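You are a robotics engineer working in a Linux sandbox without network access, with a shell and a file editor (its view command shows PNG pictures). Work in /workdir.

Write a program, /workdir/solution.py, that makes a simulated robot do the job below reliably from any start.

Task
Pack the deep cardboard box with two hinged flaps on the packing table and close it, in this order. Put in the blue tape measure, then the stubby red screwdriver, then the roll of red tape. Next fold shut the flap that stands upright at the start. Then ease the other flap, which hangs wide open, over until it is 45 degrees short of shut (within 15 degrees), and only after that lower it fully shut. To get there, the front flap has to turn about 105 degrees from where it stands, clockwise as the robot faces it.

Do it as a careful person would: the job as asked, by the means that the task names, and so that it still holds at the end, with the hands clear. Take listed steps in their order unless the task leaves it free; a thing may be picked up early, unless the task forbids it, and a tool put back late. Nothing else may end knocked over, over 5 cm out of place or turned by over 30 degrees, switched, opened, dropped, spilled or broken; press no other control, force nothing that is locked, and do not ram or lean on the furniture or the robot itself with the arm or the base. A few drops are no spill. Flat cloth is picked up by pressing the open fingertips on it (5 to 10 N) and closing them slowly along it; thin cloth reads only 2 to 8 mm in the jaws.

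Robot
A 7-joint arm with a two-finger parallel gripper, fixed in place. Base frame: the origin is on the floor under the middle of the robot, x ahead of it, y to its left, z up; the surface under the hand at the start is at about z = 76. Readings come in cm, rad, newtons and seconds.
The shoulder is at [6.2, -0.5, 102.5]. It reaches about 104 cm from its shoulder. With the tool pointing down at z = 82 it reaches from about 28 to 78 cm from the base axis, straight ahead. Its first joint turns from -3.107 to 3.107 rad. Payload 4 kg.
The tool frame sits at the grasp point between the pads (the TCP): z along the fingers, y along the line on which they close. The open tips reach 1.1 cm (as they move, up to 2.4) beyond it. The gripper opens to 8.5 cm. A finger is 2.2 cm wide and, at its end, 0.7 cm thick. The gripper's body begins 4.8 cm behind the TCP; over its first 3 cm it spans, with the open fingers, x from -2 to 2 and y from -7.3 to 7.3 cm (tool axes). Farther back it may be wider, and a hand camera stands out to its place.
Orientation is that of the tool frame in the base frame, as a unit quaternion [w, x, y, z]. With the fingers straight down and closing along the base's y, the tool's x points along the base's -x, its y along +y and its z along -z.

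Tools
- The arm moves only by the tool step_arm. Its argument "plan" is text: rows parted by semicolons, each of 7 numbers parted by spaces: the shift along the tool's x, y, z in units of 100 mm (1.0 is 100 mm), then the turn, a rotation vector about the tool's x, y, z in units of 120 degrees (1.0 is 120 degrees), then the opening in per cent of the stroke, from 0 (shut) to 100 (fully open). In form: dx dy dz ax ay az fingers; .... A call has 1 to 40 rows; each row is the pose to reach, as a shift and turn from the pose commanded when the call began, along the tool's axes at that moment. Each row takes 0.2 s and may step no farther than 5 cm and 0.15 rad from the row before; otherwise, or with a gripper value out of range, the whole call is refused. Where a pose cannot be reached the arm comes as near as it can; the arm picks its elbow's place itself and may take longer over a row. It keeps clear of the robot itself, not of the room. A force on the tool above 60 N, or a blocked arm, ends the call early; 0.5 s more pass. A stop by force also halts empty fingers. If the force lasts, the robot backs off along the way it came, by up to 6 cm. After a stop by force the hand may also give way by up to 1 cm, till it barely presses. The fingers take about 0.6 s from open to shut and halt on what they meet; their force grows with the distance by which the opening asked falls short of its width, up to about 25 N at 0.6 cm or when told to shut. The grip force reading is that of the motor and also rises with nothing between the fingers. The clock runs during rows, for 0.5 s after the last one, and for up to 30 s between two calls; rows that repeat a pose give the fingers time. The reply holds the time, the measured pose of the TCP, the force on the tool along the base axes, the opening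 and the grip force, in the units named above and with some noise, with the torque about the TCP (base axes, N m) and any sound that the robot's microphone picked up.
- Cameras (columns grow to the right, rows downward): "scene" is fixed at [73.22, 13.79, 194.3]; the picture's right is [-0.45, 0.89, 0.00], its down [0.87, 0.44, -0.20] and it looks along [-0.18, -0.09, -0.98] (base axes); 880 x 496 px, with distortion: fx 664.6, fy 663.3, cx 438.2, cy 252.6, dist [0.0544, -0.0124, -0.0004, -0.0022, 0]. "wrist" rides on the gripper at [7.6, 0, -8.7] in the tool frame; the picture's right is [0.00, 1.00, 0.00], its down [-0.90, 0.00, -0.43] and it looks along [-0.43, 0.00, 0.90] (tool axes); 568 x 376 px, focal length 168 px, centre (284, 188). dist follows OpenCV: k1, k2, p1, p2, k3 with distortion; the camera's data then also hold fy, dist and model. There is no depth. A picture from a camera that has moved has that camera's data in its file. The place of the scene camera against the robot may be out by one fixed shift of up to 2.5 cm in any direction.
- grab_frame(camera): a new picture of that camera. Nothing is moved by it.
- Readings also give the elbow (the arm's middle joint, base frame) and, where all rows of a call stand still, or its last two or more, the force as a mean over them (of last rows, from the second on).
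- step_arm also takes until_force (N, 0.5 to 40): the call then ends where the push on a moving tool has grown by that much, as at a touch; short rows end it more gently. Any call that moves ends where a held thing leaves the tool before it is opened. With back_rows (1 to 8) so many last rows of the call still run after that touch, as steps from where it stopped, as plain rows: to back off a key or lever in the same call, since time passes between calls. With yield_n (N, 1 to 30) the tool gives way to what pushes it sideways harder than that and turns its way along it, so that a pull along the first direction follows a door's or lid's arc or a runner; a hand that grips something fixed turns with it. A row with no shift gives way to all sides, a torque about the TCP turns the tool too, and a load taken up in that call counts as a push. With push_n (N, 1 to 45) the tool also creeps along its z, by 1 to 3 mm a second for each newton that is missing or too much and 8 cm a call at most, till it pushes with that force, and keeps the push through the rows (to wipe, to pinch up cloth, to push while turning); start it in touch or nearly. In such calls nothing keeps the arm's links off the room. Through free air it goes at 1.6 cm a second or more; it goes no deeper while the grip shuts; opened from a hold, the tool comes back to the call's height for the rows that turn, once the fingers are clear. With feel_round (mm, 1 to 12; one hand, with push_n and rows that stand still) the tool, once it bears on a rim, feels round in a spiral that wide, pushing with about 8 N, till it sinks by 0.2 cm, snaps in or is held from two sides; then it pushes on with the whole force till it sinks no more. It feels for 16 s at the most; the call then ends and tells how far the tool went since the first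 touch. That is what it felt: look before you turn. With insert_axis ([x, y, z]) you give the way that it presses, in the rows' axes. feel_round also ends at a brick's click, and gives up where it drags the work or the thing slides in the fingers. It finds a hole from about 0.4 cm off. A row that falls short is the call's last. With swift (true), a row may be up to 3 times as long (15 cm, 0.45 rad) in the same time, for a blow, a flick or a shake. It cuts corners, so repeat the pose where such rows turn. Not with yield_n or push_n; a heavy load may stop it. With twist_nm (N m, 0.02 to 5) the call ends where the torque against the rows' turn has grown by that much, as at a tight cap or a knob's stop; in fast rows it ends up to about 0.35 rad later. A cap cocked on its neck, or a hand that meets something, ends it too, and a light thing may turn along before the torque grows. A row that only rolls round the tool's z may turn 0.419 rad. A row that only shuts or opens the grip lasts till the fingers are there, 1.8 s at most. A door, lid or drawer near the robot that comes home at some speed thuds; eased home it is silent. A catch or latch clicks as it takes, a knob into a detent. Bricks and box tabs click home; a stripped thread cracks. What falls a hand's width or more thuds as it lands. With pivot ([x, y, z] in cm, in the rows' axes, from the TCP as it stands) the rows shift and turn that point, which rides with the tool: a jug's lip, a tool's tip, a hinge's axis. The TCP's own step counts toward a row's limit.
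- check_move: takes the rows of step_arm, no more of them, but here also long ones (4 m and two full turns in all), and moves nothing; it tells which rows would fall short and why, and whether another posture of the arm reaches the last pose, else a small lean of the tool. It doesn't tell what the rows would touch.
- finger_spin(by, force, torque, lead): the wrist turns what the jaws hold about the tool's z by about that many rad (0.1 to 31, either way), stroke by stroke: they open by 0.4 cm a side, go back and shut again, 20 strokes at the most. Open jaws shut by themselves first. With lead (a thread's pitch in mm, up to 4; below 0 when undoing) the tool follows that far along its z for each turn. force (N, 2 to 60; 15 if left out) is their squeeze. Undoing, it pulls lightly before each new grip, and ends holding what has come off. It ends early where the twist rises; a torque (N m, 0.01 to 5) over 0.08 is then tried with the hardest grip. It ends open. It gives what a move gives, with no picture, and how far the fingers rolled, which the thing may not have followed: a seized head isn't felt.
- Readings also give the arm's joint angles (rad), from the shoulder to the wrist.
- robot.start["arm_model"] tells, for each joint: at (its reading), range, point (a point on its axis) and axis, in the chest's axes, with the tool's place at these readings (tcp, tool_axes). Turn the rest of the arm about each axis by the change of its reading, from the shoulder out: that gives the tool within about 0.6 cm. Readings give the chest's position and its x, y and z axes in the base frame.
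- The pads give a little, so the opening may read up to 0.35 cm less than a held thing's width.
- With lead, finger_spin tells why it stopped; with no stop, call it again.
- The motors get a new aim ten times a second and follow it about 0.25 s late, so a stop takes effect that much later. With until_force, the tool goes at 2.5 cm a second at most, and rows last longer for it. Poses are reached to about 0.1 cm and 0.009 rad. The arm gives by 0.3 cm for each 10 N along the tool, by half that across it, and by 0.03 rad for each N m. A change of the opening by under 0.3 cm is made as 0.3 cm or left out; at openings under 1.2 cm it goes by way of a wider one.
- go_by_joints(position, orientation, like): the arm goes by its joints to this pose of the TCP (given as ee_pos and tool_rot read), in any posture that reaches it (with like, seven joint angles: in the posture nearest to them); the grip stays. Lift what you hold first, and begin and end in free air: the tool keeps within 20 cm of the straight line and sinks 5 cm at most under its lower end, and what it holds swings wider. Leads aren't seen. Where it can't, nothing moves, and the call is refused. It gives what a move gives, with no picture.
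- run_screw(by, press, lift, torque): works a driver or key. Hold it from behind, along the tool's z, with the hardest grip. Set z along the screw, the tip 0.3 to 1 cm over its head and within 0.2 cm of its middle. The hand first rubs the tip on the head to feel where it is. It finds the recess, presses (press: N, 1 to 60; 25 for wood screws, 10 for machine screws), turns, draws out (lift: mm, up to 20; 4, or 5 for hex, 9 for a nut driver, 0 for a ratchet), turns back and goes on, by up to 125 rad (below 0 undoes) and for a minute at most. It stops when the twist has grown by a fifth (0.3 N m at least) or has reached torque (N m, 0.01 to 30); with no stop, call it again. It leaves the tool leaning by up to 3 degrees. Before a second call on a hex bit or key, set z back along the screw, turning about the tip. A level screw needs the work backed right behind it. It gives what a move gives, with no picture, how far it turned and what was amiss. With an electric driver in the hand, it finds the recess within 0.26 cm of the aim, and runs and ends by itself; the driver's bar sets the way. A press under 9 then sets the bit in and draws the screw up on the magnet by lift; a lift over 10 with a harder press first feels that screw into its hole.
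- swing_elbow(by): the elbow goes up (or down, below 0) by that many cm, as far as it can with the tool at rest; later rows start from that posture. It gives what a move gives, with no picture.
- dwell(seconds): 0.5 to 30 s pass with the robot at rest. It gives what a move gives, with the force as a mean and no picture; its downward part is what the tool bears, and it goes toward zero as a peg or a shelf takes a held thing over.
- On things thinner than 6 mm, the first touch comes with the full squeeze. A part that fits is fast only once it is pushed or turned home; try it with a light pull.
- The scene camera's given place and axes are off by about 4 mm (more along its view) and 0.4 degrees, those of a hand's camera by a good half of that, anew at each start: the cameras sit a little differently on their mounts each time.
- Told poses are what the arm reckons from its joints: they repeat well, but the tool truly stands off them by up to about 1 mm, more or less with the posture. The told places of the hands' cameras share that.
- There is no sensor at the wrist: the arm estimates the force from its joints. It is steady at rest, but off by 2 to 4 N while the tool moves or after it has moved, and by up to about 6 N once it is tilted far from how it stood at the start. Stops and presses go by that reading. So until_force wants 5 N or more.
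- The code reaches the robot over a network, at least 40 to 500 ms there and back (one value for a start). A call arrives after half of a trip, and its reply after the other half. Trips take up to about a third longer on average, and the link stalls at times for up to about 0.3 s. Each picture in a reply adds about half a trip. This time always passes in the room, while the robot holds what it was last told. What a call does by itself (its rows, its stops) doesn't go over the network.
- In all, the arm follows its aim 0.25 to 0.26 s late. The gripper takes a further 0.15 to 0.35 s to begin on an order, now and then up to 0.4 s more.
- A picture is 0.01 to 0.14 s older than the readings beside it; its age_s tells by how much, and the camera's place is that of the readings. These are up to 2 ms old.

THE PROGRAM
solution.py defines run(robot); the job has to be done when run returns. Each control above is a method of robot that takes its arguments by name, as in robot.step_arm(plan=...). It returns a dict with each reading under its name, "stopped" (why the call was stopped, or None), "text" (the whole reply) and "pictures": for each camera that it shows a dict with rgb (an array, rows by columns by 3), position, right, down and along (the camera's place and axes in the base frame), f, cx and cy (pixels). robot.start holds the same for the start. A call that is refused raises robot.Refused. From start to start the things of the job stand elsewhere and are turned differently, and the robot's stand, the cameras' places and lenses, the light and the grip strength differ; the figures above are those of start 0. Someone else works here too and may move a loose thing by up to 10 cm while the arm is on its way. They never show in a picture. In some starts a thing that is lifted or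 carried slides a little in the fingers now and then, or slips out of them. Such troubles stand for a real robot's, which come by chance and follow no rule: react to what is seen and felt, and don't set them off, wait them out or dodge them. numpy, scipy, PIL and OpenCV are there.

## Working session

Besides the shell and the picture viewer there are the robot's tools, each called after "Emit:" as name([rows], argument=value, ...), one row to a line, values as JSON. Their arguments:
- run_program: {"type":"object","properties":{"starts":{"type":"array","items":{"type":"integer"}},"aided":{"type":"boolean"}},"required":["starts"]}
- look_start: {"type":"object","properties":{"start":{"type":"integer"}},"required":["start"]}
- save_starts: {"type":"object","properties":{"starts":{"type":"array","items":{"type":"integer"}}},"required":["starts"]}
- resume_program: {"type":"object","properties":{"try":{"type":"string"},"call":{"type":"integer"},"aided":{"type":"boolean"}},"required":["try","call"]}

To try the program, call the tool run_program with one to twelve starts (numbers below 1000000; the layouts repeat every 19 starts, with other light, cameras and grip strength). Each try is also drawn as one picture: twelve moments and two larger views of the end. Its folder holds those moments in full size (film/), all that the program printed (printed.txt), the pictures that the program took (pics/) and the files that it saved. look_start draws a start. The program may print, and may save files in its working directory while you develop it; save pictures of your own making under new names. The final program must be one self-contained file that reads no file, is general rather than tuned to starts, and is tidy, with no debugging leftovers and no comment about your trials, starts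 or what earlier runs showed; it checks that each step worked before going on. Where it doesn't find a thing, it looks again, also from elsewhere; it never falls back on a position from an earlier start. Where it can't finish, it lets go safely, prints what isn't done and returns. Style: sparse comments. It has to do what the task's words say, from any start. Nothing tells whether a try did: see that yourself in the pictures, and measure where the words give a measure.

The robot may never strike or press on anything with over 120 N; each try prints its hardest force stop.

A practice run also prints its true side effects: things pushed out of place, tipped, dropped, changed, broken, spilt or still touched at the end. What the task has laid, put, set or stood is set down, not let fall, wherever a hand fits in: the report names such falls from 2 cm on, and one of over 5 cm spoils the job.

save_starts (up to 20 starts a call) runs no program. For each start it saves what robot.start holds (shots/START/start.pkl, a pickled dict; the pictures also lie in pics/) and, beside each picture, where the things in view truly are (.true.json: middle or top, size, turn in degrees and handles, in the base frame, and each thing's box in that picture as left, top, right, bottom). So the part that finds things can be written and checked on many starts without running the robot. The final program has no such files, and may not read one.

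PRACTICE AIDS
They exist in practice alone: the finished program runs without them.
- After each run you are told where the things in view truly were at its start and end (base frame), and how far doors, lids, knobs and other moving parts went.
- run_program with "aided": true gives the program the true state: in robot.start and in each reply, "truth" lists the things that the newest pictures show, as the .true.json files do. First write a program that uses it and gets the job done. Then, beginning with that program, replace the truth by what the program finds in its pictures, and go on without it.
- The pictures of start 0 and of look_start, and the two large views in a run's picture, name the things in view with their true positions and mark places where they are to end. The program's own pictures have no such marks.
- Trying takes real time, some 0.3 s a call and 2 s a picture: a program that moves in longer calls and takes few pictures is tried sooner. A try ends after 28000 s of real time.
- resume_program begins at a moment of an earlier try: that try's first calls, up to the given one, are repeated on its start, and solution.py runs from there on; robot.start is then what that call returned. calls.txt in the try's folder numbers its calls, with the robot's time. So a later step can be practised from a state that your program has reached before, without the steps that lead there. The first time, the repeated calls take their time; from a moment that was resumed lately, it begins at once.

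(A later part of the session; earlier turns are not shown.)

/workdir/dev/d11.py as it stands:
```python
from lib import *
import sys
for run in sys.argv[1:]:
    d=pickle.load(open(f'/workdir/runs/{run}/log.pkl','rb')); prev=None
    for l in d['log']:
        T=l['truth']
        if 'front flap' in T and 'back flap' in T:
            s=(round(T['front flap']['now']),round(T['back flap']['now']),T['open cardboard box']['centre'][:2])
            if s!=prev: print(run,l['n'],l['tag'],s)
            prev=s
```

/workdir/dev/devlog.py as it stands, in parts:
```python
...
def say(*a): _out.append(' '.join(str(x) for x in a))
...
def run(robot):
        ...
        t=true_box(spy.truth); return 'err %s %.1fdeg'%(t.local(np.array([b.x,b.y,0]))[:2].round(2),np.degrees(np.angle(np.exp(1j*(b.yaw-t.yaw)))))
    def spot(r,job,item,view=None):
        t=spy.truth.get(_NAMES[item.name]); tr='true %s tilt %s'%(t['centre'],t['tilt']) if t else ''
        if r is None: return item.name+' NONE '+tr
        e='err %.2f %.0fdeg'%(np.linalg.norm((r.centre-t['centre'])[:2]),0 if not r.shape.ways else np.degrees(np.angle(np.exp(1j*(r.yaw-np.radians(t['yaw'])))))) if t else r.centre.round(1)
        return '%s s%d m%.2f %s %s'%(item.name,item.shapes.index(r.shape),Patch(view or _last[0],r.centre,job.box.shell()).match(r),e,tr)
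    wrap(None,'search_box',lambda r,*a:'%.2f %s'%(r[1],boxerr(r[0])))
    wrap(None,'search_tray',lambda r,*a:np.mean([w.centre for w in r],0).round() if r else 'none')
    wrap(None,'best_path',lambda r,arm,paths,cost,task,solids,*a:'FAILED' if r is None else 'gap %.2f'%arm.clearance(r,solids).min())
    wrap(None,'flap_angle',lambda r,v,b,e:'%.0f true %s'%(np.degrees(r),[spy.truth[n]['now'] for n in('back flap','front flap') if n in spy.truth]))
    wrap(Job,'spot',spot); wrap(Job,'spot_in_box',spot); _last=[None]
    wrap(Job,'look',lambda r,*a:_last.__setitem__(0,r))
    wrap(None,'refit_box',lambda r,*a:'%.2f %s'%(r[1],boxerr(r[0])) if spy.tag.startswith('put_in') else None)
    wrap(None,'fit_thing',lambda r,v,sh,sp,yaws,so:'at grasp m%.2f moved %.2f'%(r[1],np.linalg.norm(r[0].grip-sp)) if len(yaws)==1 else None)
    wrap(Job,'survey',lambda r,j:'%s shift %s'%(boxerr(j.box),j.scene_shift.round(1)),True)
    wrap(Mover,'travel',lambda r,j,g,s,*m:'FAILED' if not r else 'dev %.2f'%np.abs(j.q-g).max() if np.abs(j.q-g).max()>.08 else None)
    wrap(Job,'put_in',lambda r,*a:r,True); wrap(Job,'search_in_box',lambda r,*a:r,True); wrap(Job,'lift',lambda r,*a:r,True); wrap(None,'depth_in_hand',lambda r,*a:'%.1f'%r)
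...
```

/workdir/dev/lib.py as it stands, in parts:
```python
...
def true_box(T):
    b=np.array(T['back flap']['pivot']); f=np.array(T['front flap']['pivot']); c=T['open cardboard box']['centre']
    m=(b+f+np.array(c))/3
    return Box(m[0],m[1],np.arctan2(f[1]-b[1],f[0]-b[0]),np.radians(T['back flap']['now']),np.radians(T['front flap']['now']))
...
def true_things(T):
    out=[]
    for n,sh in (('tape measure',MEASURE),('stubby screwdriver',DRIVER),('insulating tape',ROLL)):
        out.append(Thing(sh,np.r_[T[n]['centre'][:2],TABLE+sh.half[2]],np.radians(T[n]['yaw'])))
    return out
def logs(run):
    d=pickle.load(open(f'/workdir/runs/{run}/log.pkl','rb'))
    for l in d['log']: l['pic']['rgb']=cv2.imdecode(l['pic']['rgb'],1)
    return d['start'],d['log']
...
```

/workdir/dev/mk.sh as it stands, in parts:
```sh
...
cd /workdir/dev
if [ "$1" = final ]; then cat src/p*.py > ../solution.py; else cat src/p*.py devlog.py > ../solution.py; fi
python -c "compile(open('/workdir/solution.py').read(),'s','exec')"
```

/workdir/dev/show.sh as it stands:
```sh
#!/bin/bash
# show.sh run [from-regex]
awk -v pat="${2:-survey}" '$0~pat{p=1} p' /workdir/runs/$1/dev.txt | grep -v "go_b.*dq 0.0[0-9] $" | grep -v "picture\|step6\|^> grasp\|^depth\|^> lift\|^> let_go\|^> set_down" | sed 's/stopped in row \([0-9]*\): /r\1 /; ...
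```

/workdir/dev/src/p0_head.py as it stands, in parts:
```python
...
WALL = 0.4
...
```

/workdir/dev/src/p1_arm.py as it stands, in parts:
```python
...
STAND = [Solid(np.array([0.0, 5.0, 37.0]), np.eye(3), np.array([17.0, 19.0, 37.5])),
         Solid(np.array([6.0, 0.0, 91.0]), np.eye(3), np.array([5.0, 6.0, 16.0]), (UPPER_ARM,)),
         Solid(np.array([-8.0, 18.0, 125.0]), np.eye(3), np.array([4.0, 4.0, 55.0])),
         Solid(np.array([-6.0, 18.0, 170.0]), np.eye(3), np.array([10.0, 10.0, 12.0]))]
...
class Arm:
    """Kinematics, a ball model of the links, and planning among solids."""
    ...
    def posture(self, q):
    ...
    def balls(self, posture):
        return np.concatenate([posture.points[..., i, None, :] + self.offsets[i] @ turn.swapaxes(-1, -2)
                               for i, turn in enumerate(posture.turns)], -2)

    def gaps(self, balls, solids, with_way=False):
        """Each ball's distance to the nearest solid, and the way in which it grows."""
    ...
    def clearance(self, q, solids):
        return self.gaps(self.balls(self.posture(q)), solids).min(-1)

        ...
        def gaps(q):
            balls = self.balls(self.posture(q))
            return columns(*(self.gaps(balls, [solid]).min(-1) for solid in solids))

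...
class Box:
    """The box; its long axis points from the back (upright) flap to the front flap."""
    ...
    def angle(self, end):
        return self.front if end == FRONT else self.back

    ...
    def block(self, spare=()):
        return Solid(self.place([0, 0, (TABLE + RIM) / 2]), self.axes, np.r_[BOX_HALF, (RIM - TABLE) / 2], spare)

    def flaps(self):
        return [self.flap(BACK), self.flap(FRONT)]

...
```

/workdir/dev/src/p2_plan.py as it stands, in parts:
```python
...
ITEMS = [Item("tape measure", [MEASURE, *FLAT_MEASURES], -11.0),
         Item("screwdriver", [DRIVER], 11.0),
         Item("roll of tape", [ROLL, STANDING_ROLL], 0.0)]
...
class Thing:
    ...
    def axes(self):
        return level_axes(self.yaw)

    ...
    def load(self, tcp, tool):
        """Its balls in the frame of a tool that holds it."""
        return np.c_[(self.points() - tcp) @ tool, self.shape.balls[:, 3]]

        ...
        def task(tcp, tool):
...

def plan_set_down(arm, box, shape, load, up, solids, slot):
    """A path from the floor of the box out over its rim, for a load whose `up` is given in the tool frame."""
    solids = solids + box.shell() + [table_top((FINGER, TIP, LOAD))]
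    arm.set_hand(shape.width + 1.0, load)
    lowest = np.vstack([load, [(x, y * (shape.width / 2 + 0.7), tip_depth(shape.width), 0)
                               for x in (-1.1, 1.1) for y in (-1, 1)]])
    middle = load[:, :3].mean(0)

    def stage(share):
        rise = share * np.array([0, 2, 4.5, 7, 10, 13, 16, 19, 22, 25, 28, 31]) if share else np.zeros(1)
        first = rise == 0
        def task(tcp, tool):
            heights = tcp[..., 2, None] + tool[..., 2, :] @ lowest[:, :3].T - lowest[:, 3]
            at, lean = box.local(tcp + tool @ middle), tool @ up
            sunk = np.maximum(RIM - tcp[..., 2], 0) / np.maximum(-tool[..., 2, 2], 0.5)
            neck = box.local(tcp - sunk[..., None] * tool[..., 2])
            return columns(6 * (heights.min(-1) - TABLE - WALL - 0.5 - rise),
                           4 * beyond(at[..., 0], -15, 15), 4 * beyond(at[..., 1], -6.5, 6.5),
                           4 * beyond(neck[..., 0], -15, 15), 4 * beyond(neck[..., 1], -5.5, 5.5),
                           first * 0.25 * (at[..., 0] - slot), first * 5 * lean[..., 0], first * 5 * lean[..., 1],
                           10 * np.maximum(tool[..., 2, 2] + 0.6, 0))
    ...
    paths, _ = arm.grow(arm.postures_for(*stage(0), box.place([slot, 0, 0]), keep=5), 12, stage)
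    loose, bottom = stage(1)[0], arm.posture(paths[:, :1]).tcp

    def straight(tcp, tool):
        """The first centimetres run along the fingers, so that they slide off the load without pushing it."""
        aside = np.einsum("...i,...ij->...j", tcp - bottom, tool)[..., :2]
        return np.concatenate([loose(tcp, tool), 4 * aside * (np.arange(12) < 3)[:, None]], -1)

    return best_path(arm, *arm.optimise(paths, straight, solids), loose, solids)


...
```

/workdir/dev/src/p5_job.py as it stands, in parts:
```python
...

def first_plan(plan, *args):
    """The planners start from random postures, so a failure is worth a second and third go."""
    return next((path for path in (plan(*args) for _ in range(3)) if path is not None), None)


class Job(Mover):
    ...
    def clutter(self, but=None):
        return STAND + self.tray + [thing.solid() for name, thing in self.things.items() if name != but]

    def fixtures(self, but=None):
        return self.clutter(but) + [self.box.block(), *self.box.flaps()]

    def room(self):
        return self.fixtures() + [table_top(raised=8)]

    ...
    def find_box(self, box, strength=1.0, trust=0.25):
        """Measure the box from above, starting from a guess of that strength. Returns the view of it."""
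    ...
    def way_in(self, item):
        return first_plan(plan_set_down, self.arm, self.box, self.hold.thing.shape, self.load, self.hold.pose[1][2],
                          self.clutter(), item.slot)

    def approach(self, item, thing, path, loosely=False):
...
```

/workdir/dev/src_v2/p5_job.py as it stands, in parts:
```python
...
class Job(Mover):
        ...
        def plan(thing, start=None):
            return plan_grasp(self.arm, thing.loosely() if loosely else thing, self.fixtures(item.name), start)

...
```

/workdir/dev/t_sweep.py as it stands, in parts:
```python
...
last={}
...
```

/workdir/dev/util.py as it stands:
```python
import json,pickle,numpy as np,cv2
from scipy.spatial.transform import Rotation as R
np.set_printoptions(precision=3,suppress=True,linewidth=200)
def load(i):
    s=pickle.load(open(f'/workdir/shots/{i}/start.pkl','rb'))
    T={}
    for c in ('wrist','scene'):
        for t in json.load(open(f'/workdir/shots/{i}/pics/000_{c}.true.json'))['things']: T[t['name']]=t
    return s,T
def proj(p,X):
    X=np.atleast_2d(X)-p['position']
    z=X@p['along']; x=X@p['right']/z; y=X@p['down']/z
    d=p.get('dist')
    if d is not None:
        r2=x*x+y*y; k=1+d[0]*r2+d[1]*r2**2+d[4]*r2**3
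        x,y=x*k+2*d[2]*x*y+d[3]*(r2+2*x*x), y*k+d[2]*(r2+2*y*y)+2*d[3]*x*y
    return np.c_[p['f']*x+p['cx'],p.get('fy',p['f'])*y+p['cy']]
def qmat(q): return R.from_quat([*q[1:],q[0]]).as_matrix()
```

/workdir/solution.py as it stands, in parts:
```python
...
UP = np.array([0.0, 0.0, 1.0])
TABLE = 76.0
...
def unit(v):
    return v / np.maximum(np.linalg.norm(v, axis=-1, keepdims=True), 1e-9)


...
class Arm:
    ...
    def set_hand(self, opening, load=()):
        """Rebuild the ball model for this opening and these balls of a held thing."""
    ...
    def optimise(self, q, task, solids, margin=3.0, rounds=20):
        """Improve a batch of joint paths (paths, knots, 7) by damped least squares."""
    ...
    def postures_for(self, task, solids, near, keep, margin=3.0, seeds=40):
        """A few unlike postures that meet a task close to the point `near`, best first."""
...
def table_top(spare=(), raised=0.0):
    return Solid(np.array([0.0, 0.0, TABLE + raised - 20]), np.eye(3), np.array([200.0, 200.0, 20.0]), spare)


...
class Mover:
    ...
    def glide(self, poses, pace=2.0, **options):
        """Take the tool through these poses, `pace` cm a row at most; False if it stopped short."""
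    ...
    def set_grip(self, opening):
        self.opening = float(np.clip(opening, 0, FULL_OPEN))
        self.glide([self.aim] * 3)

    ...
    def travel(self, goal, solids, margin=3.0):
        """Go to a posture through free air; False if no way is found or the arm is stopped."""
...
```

Emit:
run_program(starts=[67,84,85,86,87,88,89,90,91,92,93,94], aided=true)

```text
start 67: the program ran to its end; ended at 322 s after 135 calls; force stops 0; side effects: none; picture: runs/026_start67/film.png
truly, at the start (base frame, cm): tape measure middle [68.2, 20.0, 79.3], turned 95.0 degrees; open cardboard box middle [49.8, -22.4, 89.5], turned 132.0 degrees; stubby screwdriver middle [59.9, 18.7, 77.6], turned -82.0 degrees; insulating tape middle [29.3, 25.6, 76.9], turned 179.0 degrees; back flap middle [35.2, -35.8, 112.6], turned to 90.0 degrees (shut 0.0, open 170.0); front flap middle [70.6, -3.4, 107.9], turned to 150.3 degrees (shut 0.0, open 170.0)
truly, at the end (base frame, cm): open cardboard box middle [49.8, -22.4, 89.5], turned 132.0 degrees; insulating tape middle [48.9, -21.5, 77.3], turned 133.0 degrees; back flap middle [42.2, -29.4, 103.1], turned to -0.0 degrees (shut 0.0, open 170.0); front flap middle [57.3, -15.6, 103.2], turned to 0.2 degrees (shut 0.0, open 170.0)
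truly, parts that move: back flap turns from 0 (shut) to 170 (open) degrees: 90 at the start, 0 to 90 on the way, -0 at the end; front flap turns from 0 (shut) to 170 (open) degrees: 150.3 at the start, 0.2 to 150.7 on the way, 0.2 at the end
The box is packed and shut.
calls 135 cpu 41 stops 0 approaches 3 pushes 3

start 84: the program ran to its end; ended at 323 s after 140 calls; force stops 0; side effects: none; picture: runs/026_start84/film.png
truly, at the start (base frame, cm): tape measure middle [49.5, 25.0, 79.3], turned 159.0 degrees; open cardboard box middle [84.1, 6.9, 89.5], turned -177.0 degrees; stubby screwdriver middle [45.5, 2.5, 77.6], turned -98.0 degrees; insulating tape middle [59.2, -10.8, 76.9], turned 104.0 degrees; back flap middle [85.2, -12.9, 112.6], turned to 90.0 degrees (shut 0.0, open 170.0); front flap middle [82.5, 35.1, 107.9], turned to 150.3 degrees (shut 0.0, open 170.0)
truly, at the end (base frame, cm): open cardboard box middle [84.1, 6.9, 89.5], turned -177.0 degrees; insulating tape middle [85.2, 6.1, 77.3], turned 73.0 degrees; back flap middle [84.7, -3.4, 103.3], turned to 0.9 degrees (shut 0.0, open 170.0); front flap middle [83.5, 17.0, 103.3], turned to 1.2 degrees (shut 0.0, open 170.0)
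truly, parts that move: back flap turns from 0 (shut) to 170 (open) degrees: 90 at the start, 0.9 to 90 on the way, 0.9 at the end; front flap turns from 0 (shut) to 170 (open) degrees: 150.3 at the start, 1.2 to 150.8 on the way, 1.2 at the end
The box is packed and shut.
calls 140 cpu 40 stops 1 approaches 4 pushes 3

start 85: the program ran to its end; ended at 307 s after 128 calls; force stops 0; side effects: none; picture: runs/026_start85/film.png
truly, at the start (base frame, cm): tape measure middle [47.7, 20.1, 79.3], turned -177.0 degrees; open cardboard box middle [81.6, -1.4, 89.5], turned 173.0 degrees; stubby screwdriver middle [47.6, 33.5, 77.6], turned -66.0 degrees; insulating tape middle [50.1, -11.2, 76.9], turned -24.0 degrees; back flap middle [79.1, -21.1, 112.6], turned to 90.0 degrees (shut 0.0, open 170.0); front flap middle [85.2, 26.6, 107.9], turned to 150.3 degrees (shut 0.0, open 170.0)
truly, at the end (base frame, cm): open cardboard box middle [81.6, -1.4, 89.5], turned 173.0 degrees; insulating tape middle [80.4, -1.0, 77.3], turned 22.0 degrees; back flap middle [80.3, -11.6, 103.1], turned to -0.0 degrees (shut 0.0, open 170.0); front flap middle [82.9, 8.6, 103.2], turned to 0.5 degrees (shut 0.0, open 170.0)
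truly, parts that move: back flap turns from 0 (shut) to 170 (open) degrees: 90 at the start, 0 to 90 on the way, -0 at the end; front flap turns from 0 (shut) to 170 (open) degrees: 150.3 at the start, 0.5 to 150.8 on the way, 0.5 at the end
The box is packed and shut.
calls 128 cpu 32 stops 0 approaches 3 pushes 3

start 86: the program ran to its end; ended at 319 s after 141 calls; force stops 0; side effects: none; picture: runs/026_start86/film.png
truly, at the start (base frame, cm): tape measure middle [68.2, 20.0, 79.3], turned 95.0 degrees; open cardboard box middle [49.8, -22.4, 89.5], turned 132.0 degrees; stubby screwdriver middle [59.9, 18.7, 77.6], turned -82.0 degrees; insulating tape middle [29.3, 25.6, 76.9], turned 179.0 degrees; back flap middle [35.2, -35.8, 112.6], turned to 90.0 degrees (shut 0.0, open 170.0); front flap middle [70.6, -3.4, 107.9], turned to 150.3 degrees (shut 0.0, open 170.0)
truly, at the end (base frame, cm): open cardboard box middle [49.8, -22.4, 89.5], turned 132.0 degrees; insulating tape middle [48.9, -21.0, 77.3], turned 129.0 degrees; back flap middle [42.2, -29.4, 103.1], turned to -0.0 degrees (shut 0.0, open 170.0); front flap middle [57.3, -15.6, 103.2], turned to 0.3 degrees (shut 0.0, open 170.0)
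truly, parts that move: back flap turns from 0 (shut) to 170 (open) degrees: 90 at the start, -0 to 90 on the way, -0 at the end; front flap turns from 0 (shut) to 170 (open) degrees: 150.3 at the start, 0.3 to 150.7 on the way, 0.3 at the end
The box is packed and shut.
calls 141 cpu 35 stops 0 approaches 6 pushes 3

start 87: the program ran to its end; ended at 519 s after 242 calls; force stops 0; side effects: none; picture: runs/026_start87/film.png
truly, at the start (base frame, cm): tape measure middle [49.6, 17.0, 79.3], turned 90.0 degrees; open cardboard box middle [84.6, -10.0, 89.5], turned 174.0 degrees; stubby screwdriver middle [40.4, 25.0, 77.6], turned 81.0 degrees; insulating tape middle [47.3, -12.3, 76.9], turned -17.0 degrees; back flap middle [82.7, -29.7, 112.6], turned to 90.0 degrees (shut 0.0, open 170.0); front flap middle [87.3, 18.1, 107.9], turned to 150.3 degrees (shut 0.0, open 170.0)
truly, at the end (base frame, cm): tape measure middle [88.9, -14.3, 78.0], turned 3.0 degrees; open cardboard box middle [86.0, -10.4, 89.5], turned 175.0 degrees; stubby screwdriver middle [91.4, -4.3, 78.0], turned -135.0 degrees; insulating tape middle [46.9, -11.6, 76.9], turned -12.0 degrees; back flap middle [84.2, -30.1, 112.6], turned to 90.0 degrees (shut 0.0, open 170.0); front flap middle [88.6, 17.8, 107.8], turned to 150.9 degrees (shut 0.0, open 170.0)
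truly, parts that move: back flap turns from 0 (shut) to 170 (open) degrees: 90 at the start, 90 to 90 on the way, 90 at the end; front flap turns from 0 (shut) to 170 (open) degrees: 150.3 at the start, 150.3 to 150.9 on the way, 150.9 at the end
Stopped: the roll of tape could not be put in the box. Not done: put in the roll of tape, shut the upright flap, ease the other flap to 45 degrees, shut the other flap.
calls 242 cpu 76 stops 2 approaches 20 pushes 0

start 88: the program ran to its end; ended at 367 s after 173 calls; force stops 0; side effects: none; picture: runs/026_start88/film.png
truly, at the start (base frame, cm): tape measure middle [30.1, 40.2, 79.3], turned 53.0 degrees; open cardboard box middle [75.7, 6.5, 89.5], turned -176.0 degrees; stubby screwdriver middle [40.4, 24.8, 77.6], turned 112.0 degrees; insulating tape middle [55.9, 12.5, 76.9], turned 149.0 degrees; back flap middle [77.2, -13.3, 112.6], turned to 90.0 degrees (shut 0.0, open 170.0); front flap middle [73.5, 34.6, 107.9], turned to 150.3 degrees (shut 0.0, open 170.0)
truly, at the end (base frame, cm): open cardboard box middle [75.7, 6.5, 89.5], turned -176.0 degrees; insulating tape middle [80.6, 8.1, 77.3], turned -51.0 degrees; back flap middle [76.5, -3.8, 103.1], turned to -0.0 degrees (shut 0.0, open 170.0); front flap middle [74.9, 16.6, 103.2], turned to 0.7 degrees (shut 0.0, open 170.0)
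truly, parts that move: back flap turns from 0 (shut) to 170 (open) degrees: 90 at the start, -0 to 90 on the way, -0 at the end; front flap turns from 0 (shut) to 170 (open) degrees: 150.3 at the start, 0.7 to 150.7 on the way, 0.7 at the end
The box is packed and shut.
calls 173 cpu 43 stops 4 approaches 7 pushes 3

start 89: the program ran to its end; ended at 325 s after 128 calls; force stops 0; side effects: none; picture: runs/026_start89/film.png
truly, at the start (base frame, cm): tape measure middle [45.4, 66.0, 79.3], turned -157.0 degrees; open cardboard box middle [58.6, 22.9, 89.5], turned -90.0 degrees; stubby screwdriver middle [42.1, 52.7, 77.6], turned -104.0 degrees; insulating tape middle [33.3, 44.8, 76.9], turned 44.0 degrees; back flap middle [78.4, 23.0, 112.6], turned to 90.0 degrees (shut 0.0, open 170.0); front flap middle [30.4, 22.6, 107.9], turned to 150.3 degrees (shut 0.0, open 170.0)
truly, at the end (base frame, cm): open cardboard box middle [58.6, 22.9, 89.5], turned -90.0 degrees; insulating tape middle [58.8, 22.2, 77.3], turned 19.0 degrees; back flap middle [68.9, 22.9, 103.1], turned to -0.0 degrees (shut 0.0, open 170.0); front flap middle [48.5, 22.8, 103.2], turned to 0.5 degrees (shut 0.0, open 170.0)
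truly, parts that move: back flap turns from 0 (shut) to 170 (open) degrees: 90 at the start, -0 to 90 on the way, -0 at the end; front flap turns from 0 (shut) to 170 (open) degrees: 150.3 at the start, 0.5 to 150.8 on the way, 0.5 at the end
The box is packed and shut.
calls 128 cpu 36 stops 0 approaches 4 pushes 3

start 90: the program ran to its end; ended at 362 s after 170 calls; force stops 0; side effects: none; picture: runs/026_start90/film.png
truly, at the start (base frame, cm): tape measure middle [38.0, 69.3, 79.3], turned -2.0 degrees; open cardboard box middle [50.8, 36.2, 89.5], turned -31.0 degrees; stubby screwdriver middle [25.6, 56.7, 77.6], turned -82.0 degrees; insulating tape middle [8.0, 60.4, 76.9], turned -91.0 degrees; back flap middle [60.9, 53.2, 112.6], turned to 90.0 degrees (shut 0.0, open 170.0); front flap middle [36.3, 12.0, 107.9], turned to 150.3 degrees (shut 0.0, open 170.0)
truly, at the end (base frame, cm): tape measure middle [55.3, 45.6, 78.0], turned 6.0 degrees; open cardboard box middle [50.8, 36.2, 89.5], turned -31.0 degrees; back flap middle [56.1, 45.1, 103.2], turned to 0.2 degrees (shut 0.0, open 170.0); front flap middle [45.6, 27.5, 103.2], turned to 0.4 degrees (shut 0.0, open 170.0)
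truly, parts that move: back flap turns from 0 (shut) to 170 (open) degrees: 90 at the start, 0.2 to 90 on the way, 0.2 at the end; front flap turns from 0 (shut) to 170 (open) degrees: 150.3 at the start, 0.4 to 150.8 on the way, 0.4 at the end
The box is packed and shut.
calls 170 cpu 46 stops 3 approaches 6 pushes 3

start 91: the program ran to its end; ended at 302 s after 132 calls; force stops 0; side effects: none; picture: runs/026_start91/film.png
truly, at the start (base frame, cm): tape measure middle [46.3, 29.4, 79.3], turned -154.0 degrees; open cardboard box middle [77.7, 16.5, 89.5], turned 173.0 degrees; stubby screwdriver middle [50.4, -1.5, 77.6], turned 160.0 degrees; insulating tape middle [56.9, -20.1, 76.9], turned 40.0 degrees; back flap middle [75.4, -3.2, 112.6], turned to 90.0 degrees (shut 0.0, open 170.0); front flap middle [81.0, 44.5, 107.9], turned to 150.3 degrees (shut 0.0, open 170.0)
truly, at the end (base frame, cm): tape measure middle [74.9, 5.7, 79.7], turned -144.0 degrees; open cardboard box middle [77.7, 16.5, 89.5], turned 173.0 degrees; insulating tape middle [75.8, 16.3, 77.3], turned 19.0 degrees; back flap middle [76.5, 6.2, 103.1], turned to -0.0 degrees (shut 0.0, open 170.0); front flap middle [78.9, 26.5, 103.2], turned to 0.6 degrees (shut 0.0, open 170.0)
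truly, parts that move: back flap turns from 0 (shut) to 170 (open) degrees: 90 at the start, -0 to 90 on the way, -0 at the end; front flap turns from 0 (shut) to 170 (open) degrees: 150.3 at the start, 0.6 to 150.8 on the way, 0.6 at the end
The box is packed and shut.
calls 132 cpu 37 stops 0 approaches 3 pushes 3

start 92: the program ran to its end; ended at 323 s after 132 calls; force stops 0; side effects: none; picture: runs/026_start92/film.png
truly, at the start (base frame, cm): tape measure middle [35.9, -22.8, 79.3], turned 119.0 degrees; open cardboard box middle [71.7, -18.5, 89.5], turned 137.0 degrees; stubby screwdriver middle [34.0, -5.0, 77.6], turned -160.0 degrees; insulating tape middle [30.8, -33.9, 76.9], turned 88.0 degrees; back flap middle [58.2, -33.0, 112.6], turned to 90.0 degrees (shut 0.0, open 170.0); front flap middle [90.9, 2.2, 107.9], turned to 150.3 degrees (shut 0.0, open 170.0)
truly, at the end (base frame, cm): open cardboard box middle [71.7, -18.5, 89.5], turned 137.0 degrees; insulating tape middle [71.1, -17.2, 77.3], turned 144.0 degrees; back flap middle [64.7, -26.1, 103.1], turned to -0.0 degrees (shut 0.0, open 170.0); front flap middle [78.6, -11.1, 103.3], turned to 0.8 degrees (shut 0.0, open 170.0)
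truly, parts that move: back flap turns from 0 (shut) to 170 (open) degrees: 90 at the start, -0 to 90 on the way, -0 at the end; front flap turns from 0 (shut) to 170 (open) degrees: 150.3 at the start, 0.8 to 150.7 on the way, 0.8 at the end
The box is packed and shut.
calls 132 cpu 40 stops 0 approaches 3 pushes 3

start 93: the program ran to its end; ended at 382 s after 168 calls; force stops 0; side effects: none; picture: runs/026_start93/film.png
truly, at the start (base frame, cm): tape measure middle [55.7, 29.9, 79.3], turned -80.0 degrees; open cardboard box middle [77.7, -19.1, 89.5], turned -172.0 degrees; stubby screwdriver middle [35.5, 22.9, 77.6], turned 120.0 degrees; insulating tape middle [42.4, -26.7, 76.9], turned 62.0 degrees; back flap middle [80.6, -38.7, 112.6], turned to 90.0 degrees (shut 0.0, open 170.0); front flap middle [73.6, 8.8, 107.9], turned to 150.3 degrees (shut 0.0, open 170.0)
truly, at the end (base frame, cm): tape measure middle [78.4, -28.5, 78.0], turned 45.0 degrees; open cardboard box middle [77.7, -19.1, 89.5], turned -172.0 degrees; back flap middle [79.2, -29.3, 103.1], turned to -0.0 degrees (shut 0.0, open 170.0); front flap middle [76.2, -9.1, 103.3], turned to 0.7 degrees (shut 0.0, open 170.0)
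truly, parts that move: back flap turns from 0 (shut) to 170 (open) degrees: 90 at the start, -0 to 90 on the way, -0 at the end; front flap turns from 0 (shut) to 170 (open) degrees: 150.3 at the start, 0.7 to 150.7 on the way, 0.7 at the end
The box is packed and shut.
calls 168 cpu 47 stops 2 approaches 5 pushes 3

start 94: the program ran to its end; ended at 328 s after 128 calls; force stops 0; side effects: none; picture: runs/026_start94/film.png
truly, at the start (base frame, cm): tape measure middle [45.2, 25.0, 79.3], turned -73.0 degrees; open cardboard box middle [74.1, 5.7, 89.5], turned 170.0 degrees; stubby screwdriver middle [48.0, 1.6, 77.6], turned 99.0 degrees; insulating tape middle [46.3, -17.3, 76.9], turned 120.0 degrees; back flap middle [70.8, -13.8, 112.6], turned to 90.0 degrees (shut 0.0, open 170.0); front flap middle [78.8, 33.5, 107.9], turned to 150.3 degrees (shut 0.0, open 170.0)
truly, at the end (base frame, cm): open cardboard box middle [74.1, 5.7, 89.5], turned 170.0 degrees; insulating tape middle [73.3, 5.6, 77.3], turned -174.0 degrees; back flap middle [72.4, -4.5, 103.1], turned to -0.0 degrees (shut 0.0, open 170.0); front flap middle [75.8, 15.7, 103.2], turned to 0.1 degrees (shut 0.0, open 170.0)
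truly, parts that move: back flap turns from 0 (shut) to 170 (open) degrees: 90 at the start, -0 to 90 on the way, -0 at the end; front flap turns from 0 (shut) to 170 (open) degrees: 150.3 at the start, 0.1 to 150.8 on the way, 0.1 at the end
The box is packed and shut.
calls 128 cpu 35 stops 0 approaches 3 pushes 3
```

```bash
cd /workdir/dev && ./show.sh 026_start87 pack | grep -v "go_b.*dq [01].... *$\|g0 $\|REFUSED" | uniq -c | cut -c6-140 | head -95
```

```text
 1 > pack:measure
 1 > locate:measure
 1 spot tape measure s0 m0.83 err 0.32 1deg true [49.6, 17.0, 79.3] tilt 1
 1 best_path gap 3.78
 1 > approach:measure
 1 spot tape measure s0 m0.96 err 0.07 -0deg true [49.6, 17.0, 79.3] tilt 1
 1 spot screwdriver s0 m0.92 err 0.26 -5deg true [40.4, 25.0, 77.6] tilt 0
 1 spot roll of tape NONE true [47.3, -12.3, 76.9] tilt 0
 1 best_path gap 3.84
 1 fit_thing at grasp m0.90 moved 0.10
 1   #14 step t39.5 [49.65, 17.02, 79.31] F[-0.9, -1.5, -0.7] w3.37 g19 
 1 best_path gap 1.43
 1   #16 step t43.0 [49.39, 16.93, 90.35] F[0.8, -1.3, -3.6] w3.37 g19 
 1 lift True
 1 > put_in:measure
 1   #19 go_b t47.4 [66.01, -1.86, 105.03] F[-1.1, -4.4, 2.6] w0.00 g16 dq 0.38 geo 9.7 q6 0.94 d[-0.   0.1 -0.1  0.  -0.1  0.   0.4] S
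 1 travel FAILED
 1 put_in False
 1 > locate:measure
 1 spot tape measure s0 m0.81 err 1.20 103deg true [71.5, -9.0, 77.6] tilt 90
 1 best_path gap 1.03
 1 > approach:measure
 1 spot tape measure s2 m0.82 err 0.29 -4deg true [71.5, -9.0, 77.6] tilt 90
 1 spot screwdriver NONE true [40.4, 25.0, 77.6] tilt 0
 1 spot roll of tape NONE true [47.3, -12.3, 76.9] tilt 0
 1 best_path gap 0.81
 1 > approach:measure
 1 spot tape measure s2 m0.85 err 0.30 -0deg true [71.5, -9.0, 77.6] tilt 90
 1 spot screwdriver NONE true [40.4, 25.0, 77.6] tilt 0
 1 spot roll of tape NONE true [47.3, -12.3, 76.9] tilt 0
 1 best_path gap 0.98
 1 fit_thing at grasp m0.88 moved 0.15
 1   #35 step t98.0 [71.5, -8.96, 78.43] F[-1.1, -2.2, 2.4] w7.18 g20 
 1 best_path gap 1.40
 1   #37 step t101.4 [68.84, -8.27, 88.86] F[-0.4, -2.3, -4.2] w7.18 g20 
 1 lift True
 1 > put_in:measure
 1 refit_box 0.33 err [ 4.41 -0.06] 1.0deg
 1 > find_box
 1 search_box 0.50 err [ 0.04 -0.25] -0.1deg
 1 best_path gap 0.51
 1 travel dev 0.10
 1   #57 step15 t147.9 [87.18, -13.98, 84.6] F[-0.3, -1.9, -2.7] w7.18 g20 
 1   #59 step t153.3 [88.25, -14.71, 81.14] F[-0.1, -2.0, -3.2] w7.18 g20 
 1 spot_in_box tape measure s2 m0.69 err 0.45 4deg true [88.9, -14.3, 78.0] tilt 90
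 1 put_in True
 1 > pack:screwdriver
 1 > locate:screwdriver
 1 spot screwdriver s0 m0.87 err 0.51 -2deg true [40.4, 25.0, 77.6] tilt 0
 1 best_path gap 4.75
 1 > approach:screwdriver
 1 spot screwdriver s0 m0.91 err 0.06 -2deg true [40.4, 25.0, 77.6] tilt 0
 1 spot roll of tape NONE true [47.3, -12.3, 76.9] tilt 0
 1 best_path gap 4.75
 1 fit_thing at grasp m0.91 moved 0.05
 1   #76 step t186.0 [39.97, 22.84, 78.67] F[-0.6, -1.2, -0.6] w3.51 g20 
 1 best_path gap 0.89
 1   #78 step t189.3 [39.8, 22.53, 89.72] F[1.8, -1.4, -0.7] w3.51 g20 
 1 lift True
 1 > put_in:screwdriver
 1 refit_box 0.42 err [ 0.77 -0.18] -0.1deg
 1   #86 step15 t214.3 [90.9, -2.12, 85.87] F[-0.5, -2.1, -0.6] w3.51 g20 
 1   #88 step t225.2 [91.22, -2.75, 84.18] F[-0.4, -3.2, -0.8] w0.00 g16 
 1 spot_in_box screwdriver s0 m0.82 err 0.13 1deg true [91.4, -4.3, 78.0] tilt 22
 1   #90 step t230.5 [91.27, 3.55, 111.36] F[0.4, -4.2, 1.1] w0.00 g16 
 1 put_in True
 1 > pack:tape
 1 > locate:tape
 1 spot roll of tape s0 m0.95 err 0.15 0deg true [47.3, -12.3, 76.9] tilt 0
 1 best_path gap 5.00
 1 > approach:tape
 1 spot roll of tape s0 m0.97 err 0.05 0deg true [47.3, -12.3, 76.9] tilt 0
 1 best_path gap 5.00
 1 fit_thing at grasp m0.97 moved 0.05
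 1   #101 step t252.5 [47.26, -12.31, 78.2] F[-0.1, -1.1, 0.2] w6.22 g20 
 3 best_path FAILED
 1 spot roll of tape s0 m0.97 err 0.14 0deg true [47.3, -12.2, 76.9] tilt 0
 1 best_path gap 5.00
 1 > approach:tape
 1 spot roll of tape s0 m0.97 err 0.14 0deg true [47.3, -12.2, 76.9] tilt 0
 1 best_path gap 5.00
 1 fit_thing at grasp m0.97 moved 0.10
 1   #110 step t269.5 [47.23, -12.31, 78.15] F[1.2, -0.2, 1.1] w6.22 g20 
 3 best_path FAILED
 1 spot roll of tape s0 m0.97 err 0.10 0deg true [47.3, -12.3, 76.9] tilt 0
 1 best_path gap 5.00
 1 > approach:tape
 1 spot roll of tape s0 m0.97 err 0.10 0deg true [47.3, -12.3, 76.9] tilt 0
 1 best_path gap 5.00
 1 fit_thing at grasp m0.97 moved 0.10
 1   #119 step t286.7 [47.24, -12.32, 78.16] F[-0.4, -0.1, 1.2] w6.22 g20 
 3 best_path FAILED
 1 spot roll of tape s0 m0.97 err 0.10 0deg true [47.3, -12.3, 76.9] tilt 0
 1 best_path gap 5.00
 1 > approach:tape
```

```bash
cd /workdir/dev && ./show.sh 026_start86 pack | sed '/> fold/,$d' | grep "^spot\|^> app\|^fit\|^lift\|FAIL" | cut -c1-120 | head -32; grep -h "geo" ../runs/026_*/dev.txt | sed 's/.*dq/dq/' | sort -k4 -n -r | head -8 | cut -c1-100
```

```text
spot tape measure s0 m0.83 err 3.26 2deg true [68.2, 20.0, 79.3] tilt 1
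> approach:measure
spot tape measure s0 m0.97 err 0.27 2deg true [68.2, 20.0, 79.3] tilt 1
spot screwdriver s0 m0.94 err 0.20 2deg true [59.9, 18.7, 77.6] tilt 0
spot roll of tape NONE true [29.3, 25.6, 76.9] tilt 0
> approach:measure
spot tape measure s0 m0.96 err 0.16 0deg true [68.2, 20.0, 79.3] tilt 1
spot screwdriver s0 m0.92 err 0.22 2deg true [59.9, 18.7, 77.6] tilt 0
spot roll of tape NONE true [29.3, 25.6, 76.9] tilt 0
fit_thing at grasp m0.91 moved 0.07
lift True
spot_in_box tape measure s0 m0.77 err 0.22 -3deg true [40.6, -28.0, 79.7] tilt 1
spot screwdriver s0 m0.88 err 3.35 -3deg true [59.9, 18.7, 77.6] tilt 0
> approach:screwdriver
spot screwdriver s0 m0.91 err 0.30 -0deg true [59.9, 18.7, 77.6] tilt 0
spot roll of tape s0 m0.75 err 0.14 0deg true [29.3, 25.6, 76.9] tilt 0
> approach:screwdriver
spot screwdriver s0 m0.90 err 0.22 -1deg true [59.9, 18.7, 77.6] tilt 0
spot roll of tape s0 m0.85 err 0.14 0deg true [29.3, 25.6, 76.9] tilt 0
fit_thing at grasp m0.85 moved 0.11
lift True
spot_in_box screwdriver s0 m0.73 err 0.10 -2deg true [55.6, -12.1, 78.0] tilt 0
spot roll of tape s0 m0.90 err 3.50 0deg true [29.3, 25.6, 76.9] tilt 0
> approach:tape
spot roll of tape s0 m0.87 err 0.20 0deg true [29.3, 25.6, 76.9] tilt 0
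> approach:tape
spot roll of tape s0 m0.89 err 0.22 0deg true [29.3, 25.6, 76.9] tilt 0
fit_thing at grasp m0.88 moved 0.10
lift True
spot_in_box roll of tape s0 m0.90 err 0.40 0deg true [48.9, -21.0, 77.3] tilt 0
dq 0.15 geo 10.6 q6 1.47 d[ 0.1 -0.1 -0.1  0.2  0.1 -0.  -0. ] STOP[the held thing left the tool; th
dq 0.38 geo 9.7 q6 0.94 d[-0.   0.1 -0.1  0.  -0.1  0.   0.4] STOP[the held thing left the tool; the
dq 0.18 geo 0.4 q6 1.62 d[ 0.2 -0.   0.2  0.  -0.   0.   0. ] 
dq 0.22 geo 0.3 q6 1.88 d[-0.2  0.  -0.2 -0.   0.   0.  -0. ] 
dq 0.21 geo 0.2 q6 1.76 d[ 0.2 -0.   0.2  0.   0.   0.  -0. ] 
dq 0.18 geo 0.2 q6 1.75 d[ 0.2 -0.   0.2  0.  -0.  -0.  -0. ] 
dq 0.16 geo 0.2 q6 1.53 d[-0.2  0.  -0.2 -0.   0.   0.  -0. ] 
```

```bash
cd /workdir/dev && export OMP_NUM_THREADS=1 && grep -n "#2[4-9] \|#3[0-3] \|#8[6-9] " ../runs/026_start87/dev.txt | cut -c1-200; python d11.py 026_start87; cat > t_far.py <<'E'
from lib import *
import lib,sys
st,L=logs('026_start87'); arm=Arm(st); T=L[0]['truth']; box0=true_box(T); things=true_things(T)
_bp=best_path; last={}
def bp(arm,paths,cost,task,solids,*a):
    r=_bp(arm,paths,cost,task,solids,*a); now=arm.posture(paths); res=np.abs(task(now.tcp,now.tool))
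    g=arm.gaps(arm.balls(now),solids); i=np.argmin(cost) if r is None else np.argmin(np.abs(paths-r).sum((1,2)))
    k,b=np.unravel_index(g[i].argmin(),g[i].shape)
    last['s']='%s gap %.1f (knot %d link %d) cost %.0f res %s tilt %.0f q4 %.2f'%('FAIL' if r is None else 'ok  ',g[i].min(),k,arm.link[b],cost[i],res[i].max(0)[:5].round(1),np.degrees(np.arccos(-now.tool[i,0,2,2])),paths[i,:,3].min())
    return r
lib.best_path=bp
for k in (2,0,1):
    th=things[k]; g=first_plan(plan_grasp,arm,th,STAND+[box0.block()]+box0.flaps()); now=arm.posture(g[0]); ld=th.load(now.tcp,now.tool)
    for dx in (0,1.5,3,5):
        box=replace(box0,x=box0.x+dx)
        p=plan_set_down(arm,box,th.shape,ld,now.tool[2],STAND,ITEMS[k].slot); print(k,dx,last['s'])
E
python t_far.py
```

```text
61:  #24 go_b t63.5 [68.06, -10.22, 89.94] F[-0.5, -2.2, 0.1] w5.99 g0 dq 0.06 
62:  #25 picture wrist approach:measure
69:  #26 step t67.1 [68.06, -10.25, 89.99] F[-0.2, -1.7, 0.6] w8.47 g0 
70:  #27 go_b t68.4 [64.95, -3.68, 91.17] F[-0.4, -1.2, 0.7] w8.47 g0 dq 0.01 
71:  #28 go_b t74.8 [63.64, -5.05, 90.83] F[0.8, -2.3, -0.2] w8.47 g0 dq 0.01 
72:  #29 go_b t81.1 [62.7, -6.98, 90.96] F[0.5, -0.7, -0.9] w8.47 g0 dq 0.02 
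73:  #30 go_b t87.3 [62.37, -9.41, 91.73] F[0.4, -0.9, 0.2] w8.47 g0 dq 0.03 
74:  #31 go_b t88.7 [68.81, -8.3, 88.84] F[0.5, -2.6, 0.8] w8.47 g0 dq 0.03 
75:  #32 picture wrist approach:measure
80:  #33 step10 t95.4 [71.51, -8.94, 78.39] F[-0.4, -3.3, 1.9] w8.47 g0 
166:  #86 step15 t214.3 [90.9, -2.12, 85.87] F[-0.5, -2.1, -0.6] w3.51 g20 
167:  #87 step6 t223.2 [91.78, -2.75, 82.84] F[-0.1, -3.7, 0.4] w0.00 g16 STOP[stopped in row 40: the held thing left the tool; the commanded pose is now the measured one] stopped in row 40: the held 
168:  #88 step t225.2 [91.22, -2.75, 84.18] F[-0.4, -3.2, -0.8] w0.00 g16 
169:  #89 picture wrist put_in:screwdriver
026_start87 1 survey (150, 90, [84.6, -10.0])
026_start87 20 locate:measure (151, 90, [86.0, -10.4])
2 0 ok   gap 1.6 (knot 0 link 5) cost 5 res [0.1 0.  0.  0.  0. ] tilt 16 q4 0.19
2 1.5 ok   gap 0.8 (knot 0 link 5) cost 19 res [0.2 0.  0.  0.  0. ] tilt 21 q4 0.10
2 3 FAIL gap -0.3 (knot 0 link 5) cost 111 res [2.4 0.  0.  0.  3.6] tilt 26 q4 0.10
2 5 FAIL gap -1.7 (knot 0 link 5) cost 552 res [8.2 0.  0.  0.  9.1] tilt 30 q4 0.10
0 0 ok   gap 1.5 (knot 0 link 5) cost 6 res [0.1 0.  0.  0.  0. ] tilt 18 q4 0.17
0 1.5 ok   gap 0.7 (knot 0 link 5) cost 26 res [0.6 0.  0.  0.  0. ] tilt 21 q4 0.10
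0 3 FAIL gap -0.3 (knot 0 link 5) cost 134 res [2.5 0.  0.  0.  3.9] tilt 26 q4 0.10
0 5 FAIL gap -1.9 (knot 0 link 5) cost 626 res [ 6.5  0.   0.   0.  10.2] tilt 29 q4 0.10
1 0 ok   gap 1.6 (knot 0 link 5) cost 5 res [0.1 0.  0.  0.  0. ] tilt 16 q4 0.19
1 1.5 ok   gap 0.8 (knot 0 link 5) cost 20 res [0.3 0.  0.  0.  0. ] tilt 21 q4 0.10
1 3 FAIL gap -0.3 (knot 0 link 5) cost 128 res [2.3 0.  0.  0.  3.7] tilt 26 q4 0.10
1 5 FAIL gap -1.2 (knot 0 link 5) cost 443 res [8.8 0.  0.  0.  6. ] tilt 34 q4 0.10
```

```bash
cd /workdir/dev && export OMP_NUM_THREADS=1 && cat t_sweep.py && python - <<'E'
from lib import *
for i in range(19):
    s,T=load(i); b=true_box(T); d=np.array([b.x-6.2,b.y+.5]); rel=np.degrees(np.angle(np.exp(1j*(b.yaw-np.arctan2(d[1],d[0])))))
    print(i,'r %.1f sh %.1f az %4.0f rel %4.0f'%(np.hypot(b.x,b.y),np.hypot(*d),np.degrees(np.arctan2(d[1],d[0])),rel),' things',[round(float(np.hypot(*t.centre[:2]))) for t in true_things(T)])
E
```

```text
from lib import *
import lib,sys
_bp=best_path
last={}
def best_path(arm,paths,cost,task,solids,*least):
    r=_bp(arm,paths,cost,task,solids,*least)
    last['s']='  X ' if r is None else '%4.1f'%arm.clearance(r,solids).min()
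    return r
lib.best_path=best_path
s,T=load(0); arm=Arm(s)
for d in map(int,sys.argv[1:]):
    o=[]
    for rel in range(0,181,30):
        box=Box(6.2+d,0,np.radians(rel)); w=''
        for end,a,b in ((BACK,93,0),(FRONT,153,45),(FRONT,48,0)):
            plan_push(arm,box,end,np.radians(a),np.radians(b),STAND); w+=last['s']
            box=box.with_angle(end,np.radians(b))
        o.append(w)
    print(d,' |'.join(o))
0 r 76.1 sh 70.1 az    8 rel  106  things [49, 33, 46]
1 r 48.4 sh 42.4 az  -20 rel  -75  things [77, 71, 61]
2 r 75.4 sh 69.3 az    6 rel  105  things [60, 46, 52]
3 r 71.8 sh 65.7 az    8 rel -120  things [49, 35, 45]
4 r 77.3 sh 71.0 az   -5 rel -131  things [59, 49, 49]
5 r 70.4 sh 64.2 az   -6 rel  -81  things [81, 49, 34]
6 r 57.7 sh 51.7 az  -20 rel   36  things [78, 45, 64]
7 r 71.7 sh 68.3 az  -64 rel  -90  things [75, 67, 47]
8 r 84.4 sh 78.3 az    5 rel   88  things [55, 46, 60]
9 r 81.6 sh 75.4 az   -1 rel   83  things [52, 58, 51]
10 r 54.6 sh 48.8 az  -27 rel   69  things [71, 63, 39]
11 r 85.2 sh 79.0 az   -7 rel   91  things [52, 48, 49]
12 r 76.0 sh 69.8 az    6 rel   89  things [50, 47, 57]
13 r 62.9 sh 57.4 az   24 rel  156  things [80, 67, 56]
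14 r 62.4 sh 57.7 az   39 rel -160  things [79, 62, 61]
15 r 79.4 sh 73.5 az   13 rel   70  things [55, 50, 60]
16 r 74.0 sh 67.9 az  -15 rel   62  things [43, 34, 46]
17 r 80.0 sh 73.9 az  -15 rel  113  things [63, 42, 50]
18 r 74.3 sh 68.2 az    5 rel   75  things [52, 48, 49]
```

```bash
cd /workdir/dev && export OMP_NUM_THREADS=1 && python - <<'E'
p='src/p2_plan.py'; s=open(p).read()
def rep(a,b):
    global s
    assert a in s,a
    s=s.replace(a,b)
rep('''def plan_set_down(arm, box, shape, load, up, solids, slot):
    """A path from the floor of the box out over its rim, for a load whose `up` is given in the tool frame."""
''','''def plan_set_down(arm, box, shape, load, up, solids, slot, short):
    """A path from `short` over the box's floor out over its rim, for a load whose `up` is given in the tool frame."""
''')
rep("TABLE - WALL - 0.5 - rise)","TABLE - WALL - short - rise)")
open(p,'w').write(s)
E
cat > t_far2.py <<'E'
from lib import *
import lib,sys
s,T=load(11); arm=Arm(s); things=true_things(T); box0=true_box(T)
_bp=best_path; last={}
def bp(arm,paths,cost,task,solids,*a):
    r=_bp(arm,paths,cost,task,solids,*a)
    last['s']='  X ' if r is None else '%4.1f'%arm.clearance(r,solids).min()
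    return r
lib.best_path=bp
k=2; th=things[k]; g=first_plan(plan_grasp,arm,th,STAND+[box0.block()]+box0.flaps()); now=arm.posture(g[0]); ld=th.load(now.tcp,now.tool)
for d in map(int,sys.argv[1:]):
    o=[]
    for rel in (30,60,90,120,150):
        box=Box(6.2+d,0,np.radians(rel)); w=''
        for short in (0.5,2,3.5,5):
            plan_set_down(arm,box,th.shape,ld,now.tool[2],STAND,0,short); w+=last['s']
        o.append(w)
    print(d,' |'.join(o),flush=True)
E
(python t_far2.py 79 81 83 > /tmp/f1.txt & python t_far2.py 85 87 89 > /tmp/f2.txt; wait; cat /tmp/f1.txt /tmp/f2.txt); (python t_sweep.py 79 82 > /tmp/f1.txt & python t_sweep.py 85 88 > /tmp/f2.txt; wait; cat /tmp/f1.txt /tmp/f2.txt)
```

```text
79  1.7 1.9 2.0 2.1 | 2.4 2.3 2.3 2.3 | 1.6 1.8 1.8 2.1 | 2.4 2.4 2.3 2.3 | 2.5 2.5 2.5 2.5
81  1.3 1.5 1.8 1.9 | 2.0 2.0 2.0 1.9 | 0.5 0.8 1.1 1.5 | 2.1 2.3 2.3 2.3 | 2.3 2.4 2.5 2.5
83  0.6 0.9 1.3 1.5 | 1.6 1.9 2.0 2.1 |  X   X   X  0.3 | 1.8 1.9 2.0 1.9 | 2.2 2.4 2.4 2.4
85   X   X  0.7 1.1 | 0.8 1.0 1.4 1.5 |  X   X   X   X  | 1.3 1.5 1.8 1.9 | 1.8 2.2 2.3 2.2
87   X   X   X  0.4 |  X   X  0.4 0.7 |  X   X   X   X  |  X  0.5 1.1 1.3 | 1.3 1.8 2.1 2.3
89   X   X   X   X  |  X   X   X   X  |  X   X   X   X  |  X   X   X  0.4 | 0.6 1.2 1.8 2.1
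79  2.5  X  1.5 | 2.6  X  1.5 | 2.4 1.5 1.7 | 2.3 2.2 2.5 | 1.7 2.3 2.6 |  X  2.5 2.7 |  X  2.2 3.5
82  2.6  X  1.5 | 2.6  X  1.5 | 2.4 1.3 2.0 | 2.2 2.3 2.7 | 1.6 2.5 2.6 |  X  2.5 2.6 |  X  2.1 3.1
85  2.4  X  1.4 | 2.4  X  1.4 | 2.3 1.1 2.0 | 2.2 2.1 2.5 | 1.5 2.2 2.6 |  X  2.5 2.7 |  X  2.2 2.7
88  2.4  X  1.2 | 2.6  X  1.3 | 2.2 0.9 1.9 | 2.1 2.1 2.3 | 1.5 2.2 2.6 |  X  2.5 2.7 |  X  2.4 3.0
```

```bash
cd /workdir/dev && export OMP_NUM_THREADS=1 && python - <<'E'
def rep(a,b):
    global s
    assert a in s,a
    s=s.replace(a,b)
p='src/p2_plan.py'; s=open(p).read()
rep("*arm.optimise(paths, straight, solids), loose, solids)","*arm.optimise(paths, straight, solids), loose, solids, least=0.0)")
open(p,'w').write(s)
p='src/p5_job.py'; s=open(p).read()
rep('''def first_plan(plan, *args):
    """The planners start from random postures, so a failure is worth a second and third go."""
    return next((path for path in (plan(*args) for _ in range(3)) if path is not None), None)
''','''def first_path(paths):
    return next((path for path in paths if path is not None), None)


def first_plan(plan, *args):
    """The planners start from random postures, so a failure is worth a second and third go."""
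    return first_path(plan(*args) for _ in range(3))
''')
rep('''        return first_plan(plan_set_down, self.arm, self.box, self.hold.thing.shape, self.load, self.hold.pose[1][2],
                          self.clutter(), item.slot)
''','''        """Where the floor of the box is just out of reach, the path ends a little over it."""
        return first_path(plan_set_down(self.arm, self.box, self.hold.thing.shape, self.load, self.hold.pose[1][2],
                                        self.clutter(), item.slot, short) for short in (0.5, 0.5, 0.5, 2.0, 3.3, 4.5))
''')
open(p,'w').write(s)
s=open('devlog.py').read()
s=s.replace("lambda r,arm,paths,cost,task,solids,*a:","lambda r,arm,paths,cost,task,solids,*a,**k:")
open('devlog.py','w').write(s)
E
sed -i 's/def bp(arm,paths,cost,task,solids,\*a):/def bp(arm,paths,cost,task,solids,*a,**k):/; s/r=_bp(arm,paths,cost,task,solids,\*a)/r=_bp(arm,paths,cost,task,solids,*a,**k)/; s/(0.5,2,3.5,5)/(0.5,2,3.3,4.5)/; s/(30,60,90,120,150)/(80,90,100)/' t_far2.py; (python t_far2.py 81 82 > /tmp/f1.txt & python t_far2.py 83 84 > /tmp/f2.txt; wait; cat /tmp/f1.txt /tmp/f2.txt)
cat > inj_far.py <<'E'

# push the box away from the robot first
_survey=Job.survey
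def _far(self):
    _survey(self); box=self.box; n=box.axes[:,1]*np.sign(box.axes[:,1]@[box.x,box.y,0]); self.set_grip(0)
    p=np.array([box.x,box.y,TABLE+7])-(10.45+4.5)*n; want=unit(n-UP)
    def task(tcp,tool): return np.concatenate([5*(tcp-p),10*(tool[...,2]-want),3*tool[...,2:,1]],-1)
    self.arm.set_hand(0); q=self.arm.postures_for(task,self.room(),p,1)[0,0]
    say('INJECT far',self.travel(q,self.fixtures()+[table_top()]))
    tcp,tool=self.aim; far=84.0-np.hypot(box.x-6.2,box.y)-1.0
    self.glide([(tcp+(4.5-2.2+far)*n,tool)],0.5); self.glide([(tcp,tool),(tcp+10*UP-3*n,tool)])
    self.find_box(self.box)
Job.survey=_far
E
./mk.sh; cat inj_far.py >> ../solution.py
```

```text
81  1.2 1.3 1.5 1.6 | 0.5 0.8 1.1 1.3 | 1.1 1.3 1.5 1.6
82  0.6 0.8 1.1 1.2 |  X   X  0.4 0.8 | 0.3 0.8 1.1 1.2
83   X  0.2 0.7 0.8 |  X   X   X  0.2 |  X  0.2 0.7 0.8
84   X   X   X  0.2 |  X   X   X   X  |  X   X   X  0.2
```

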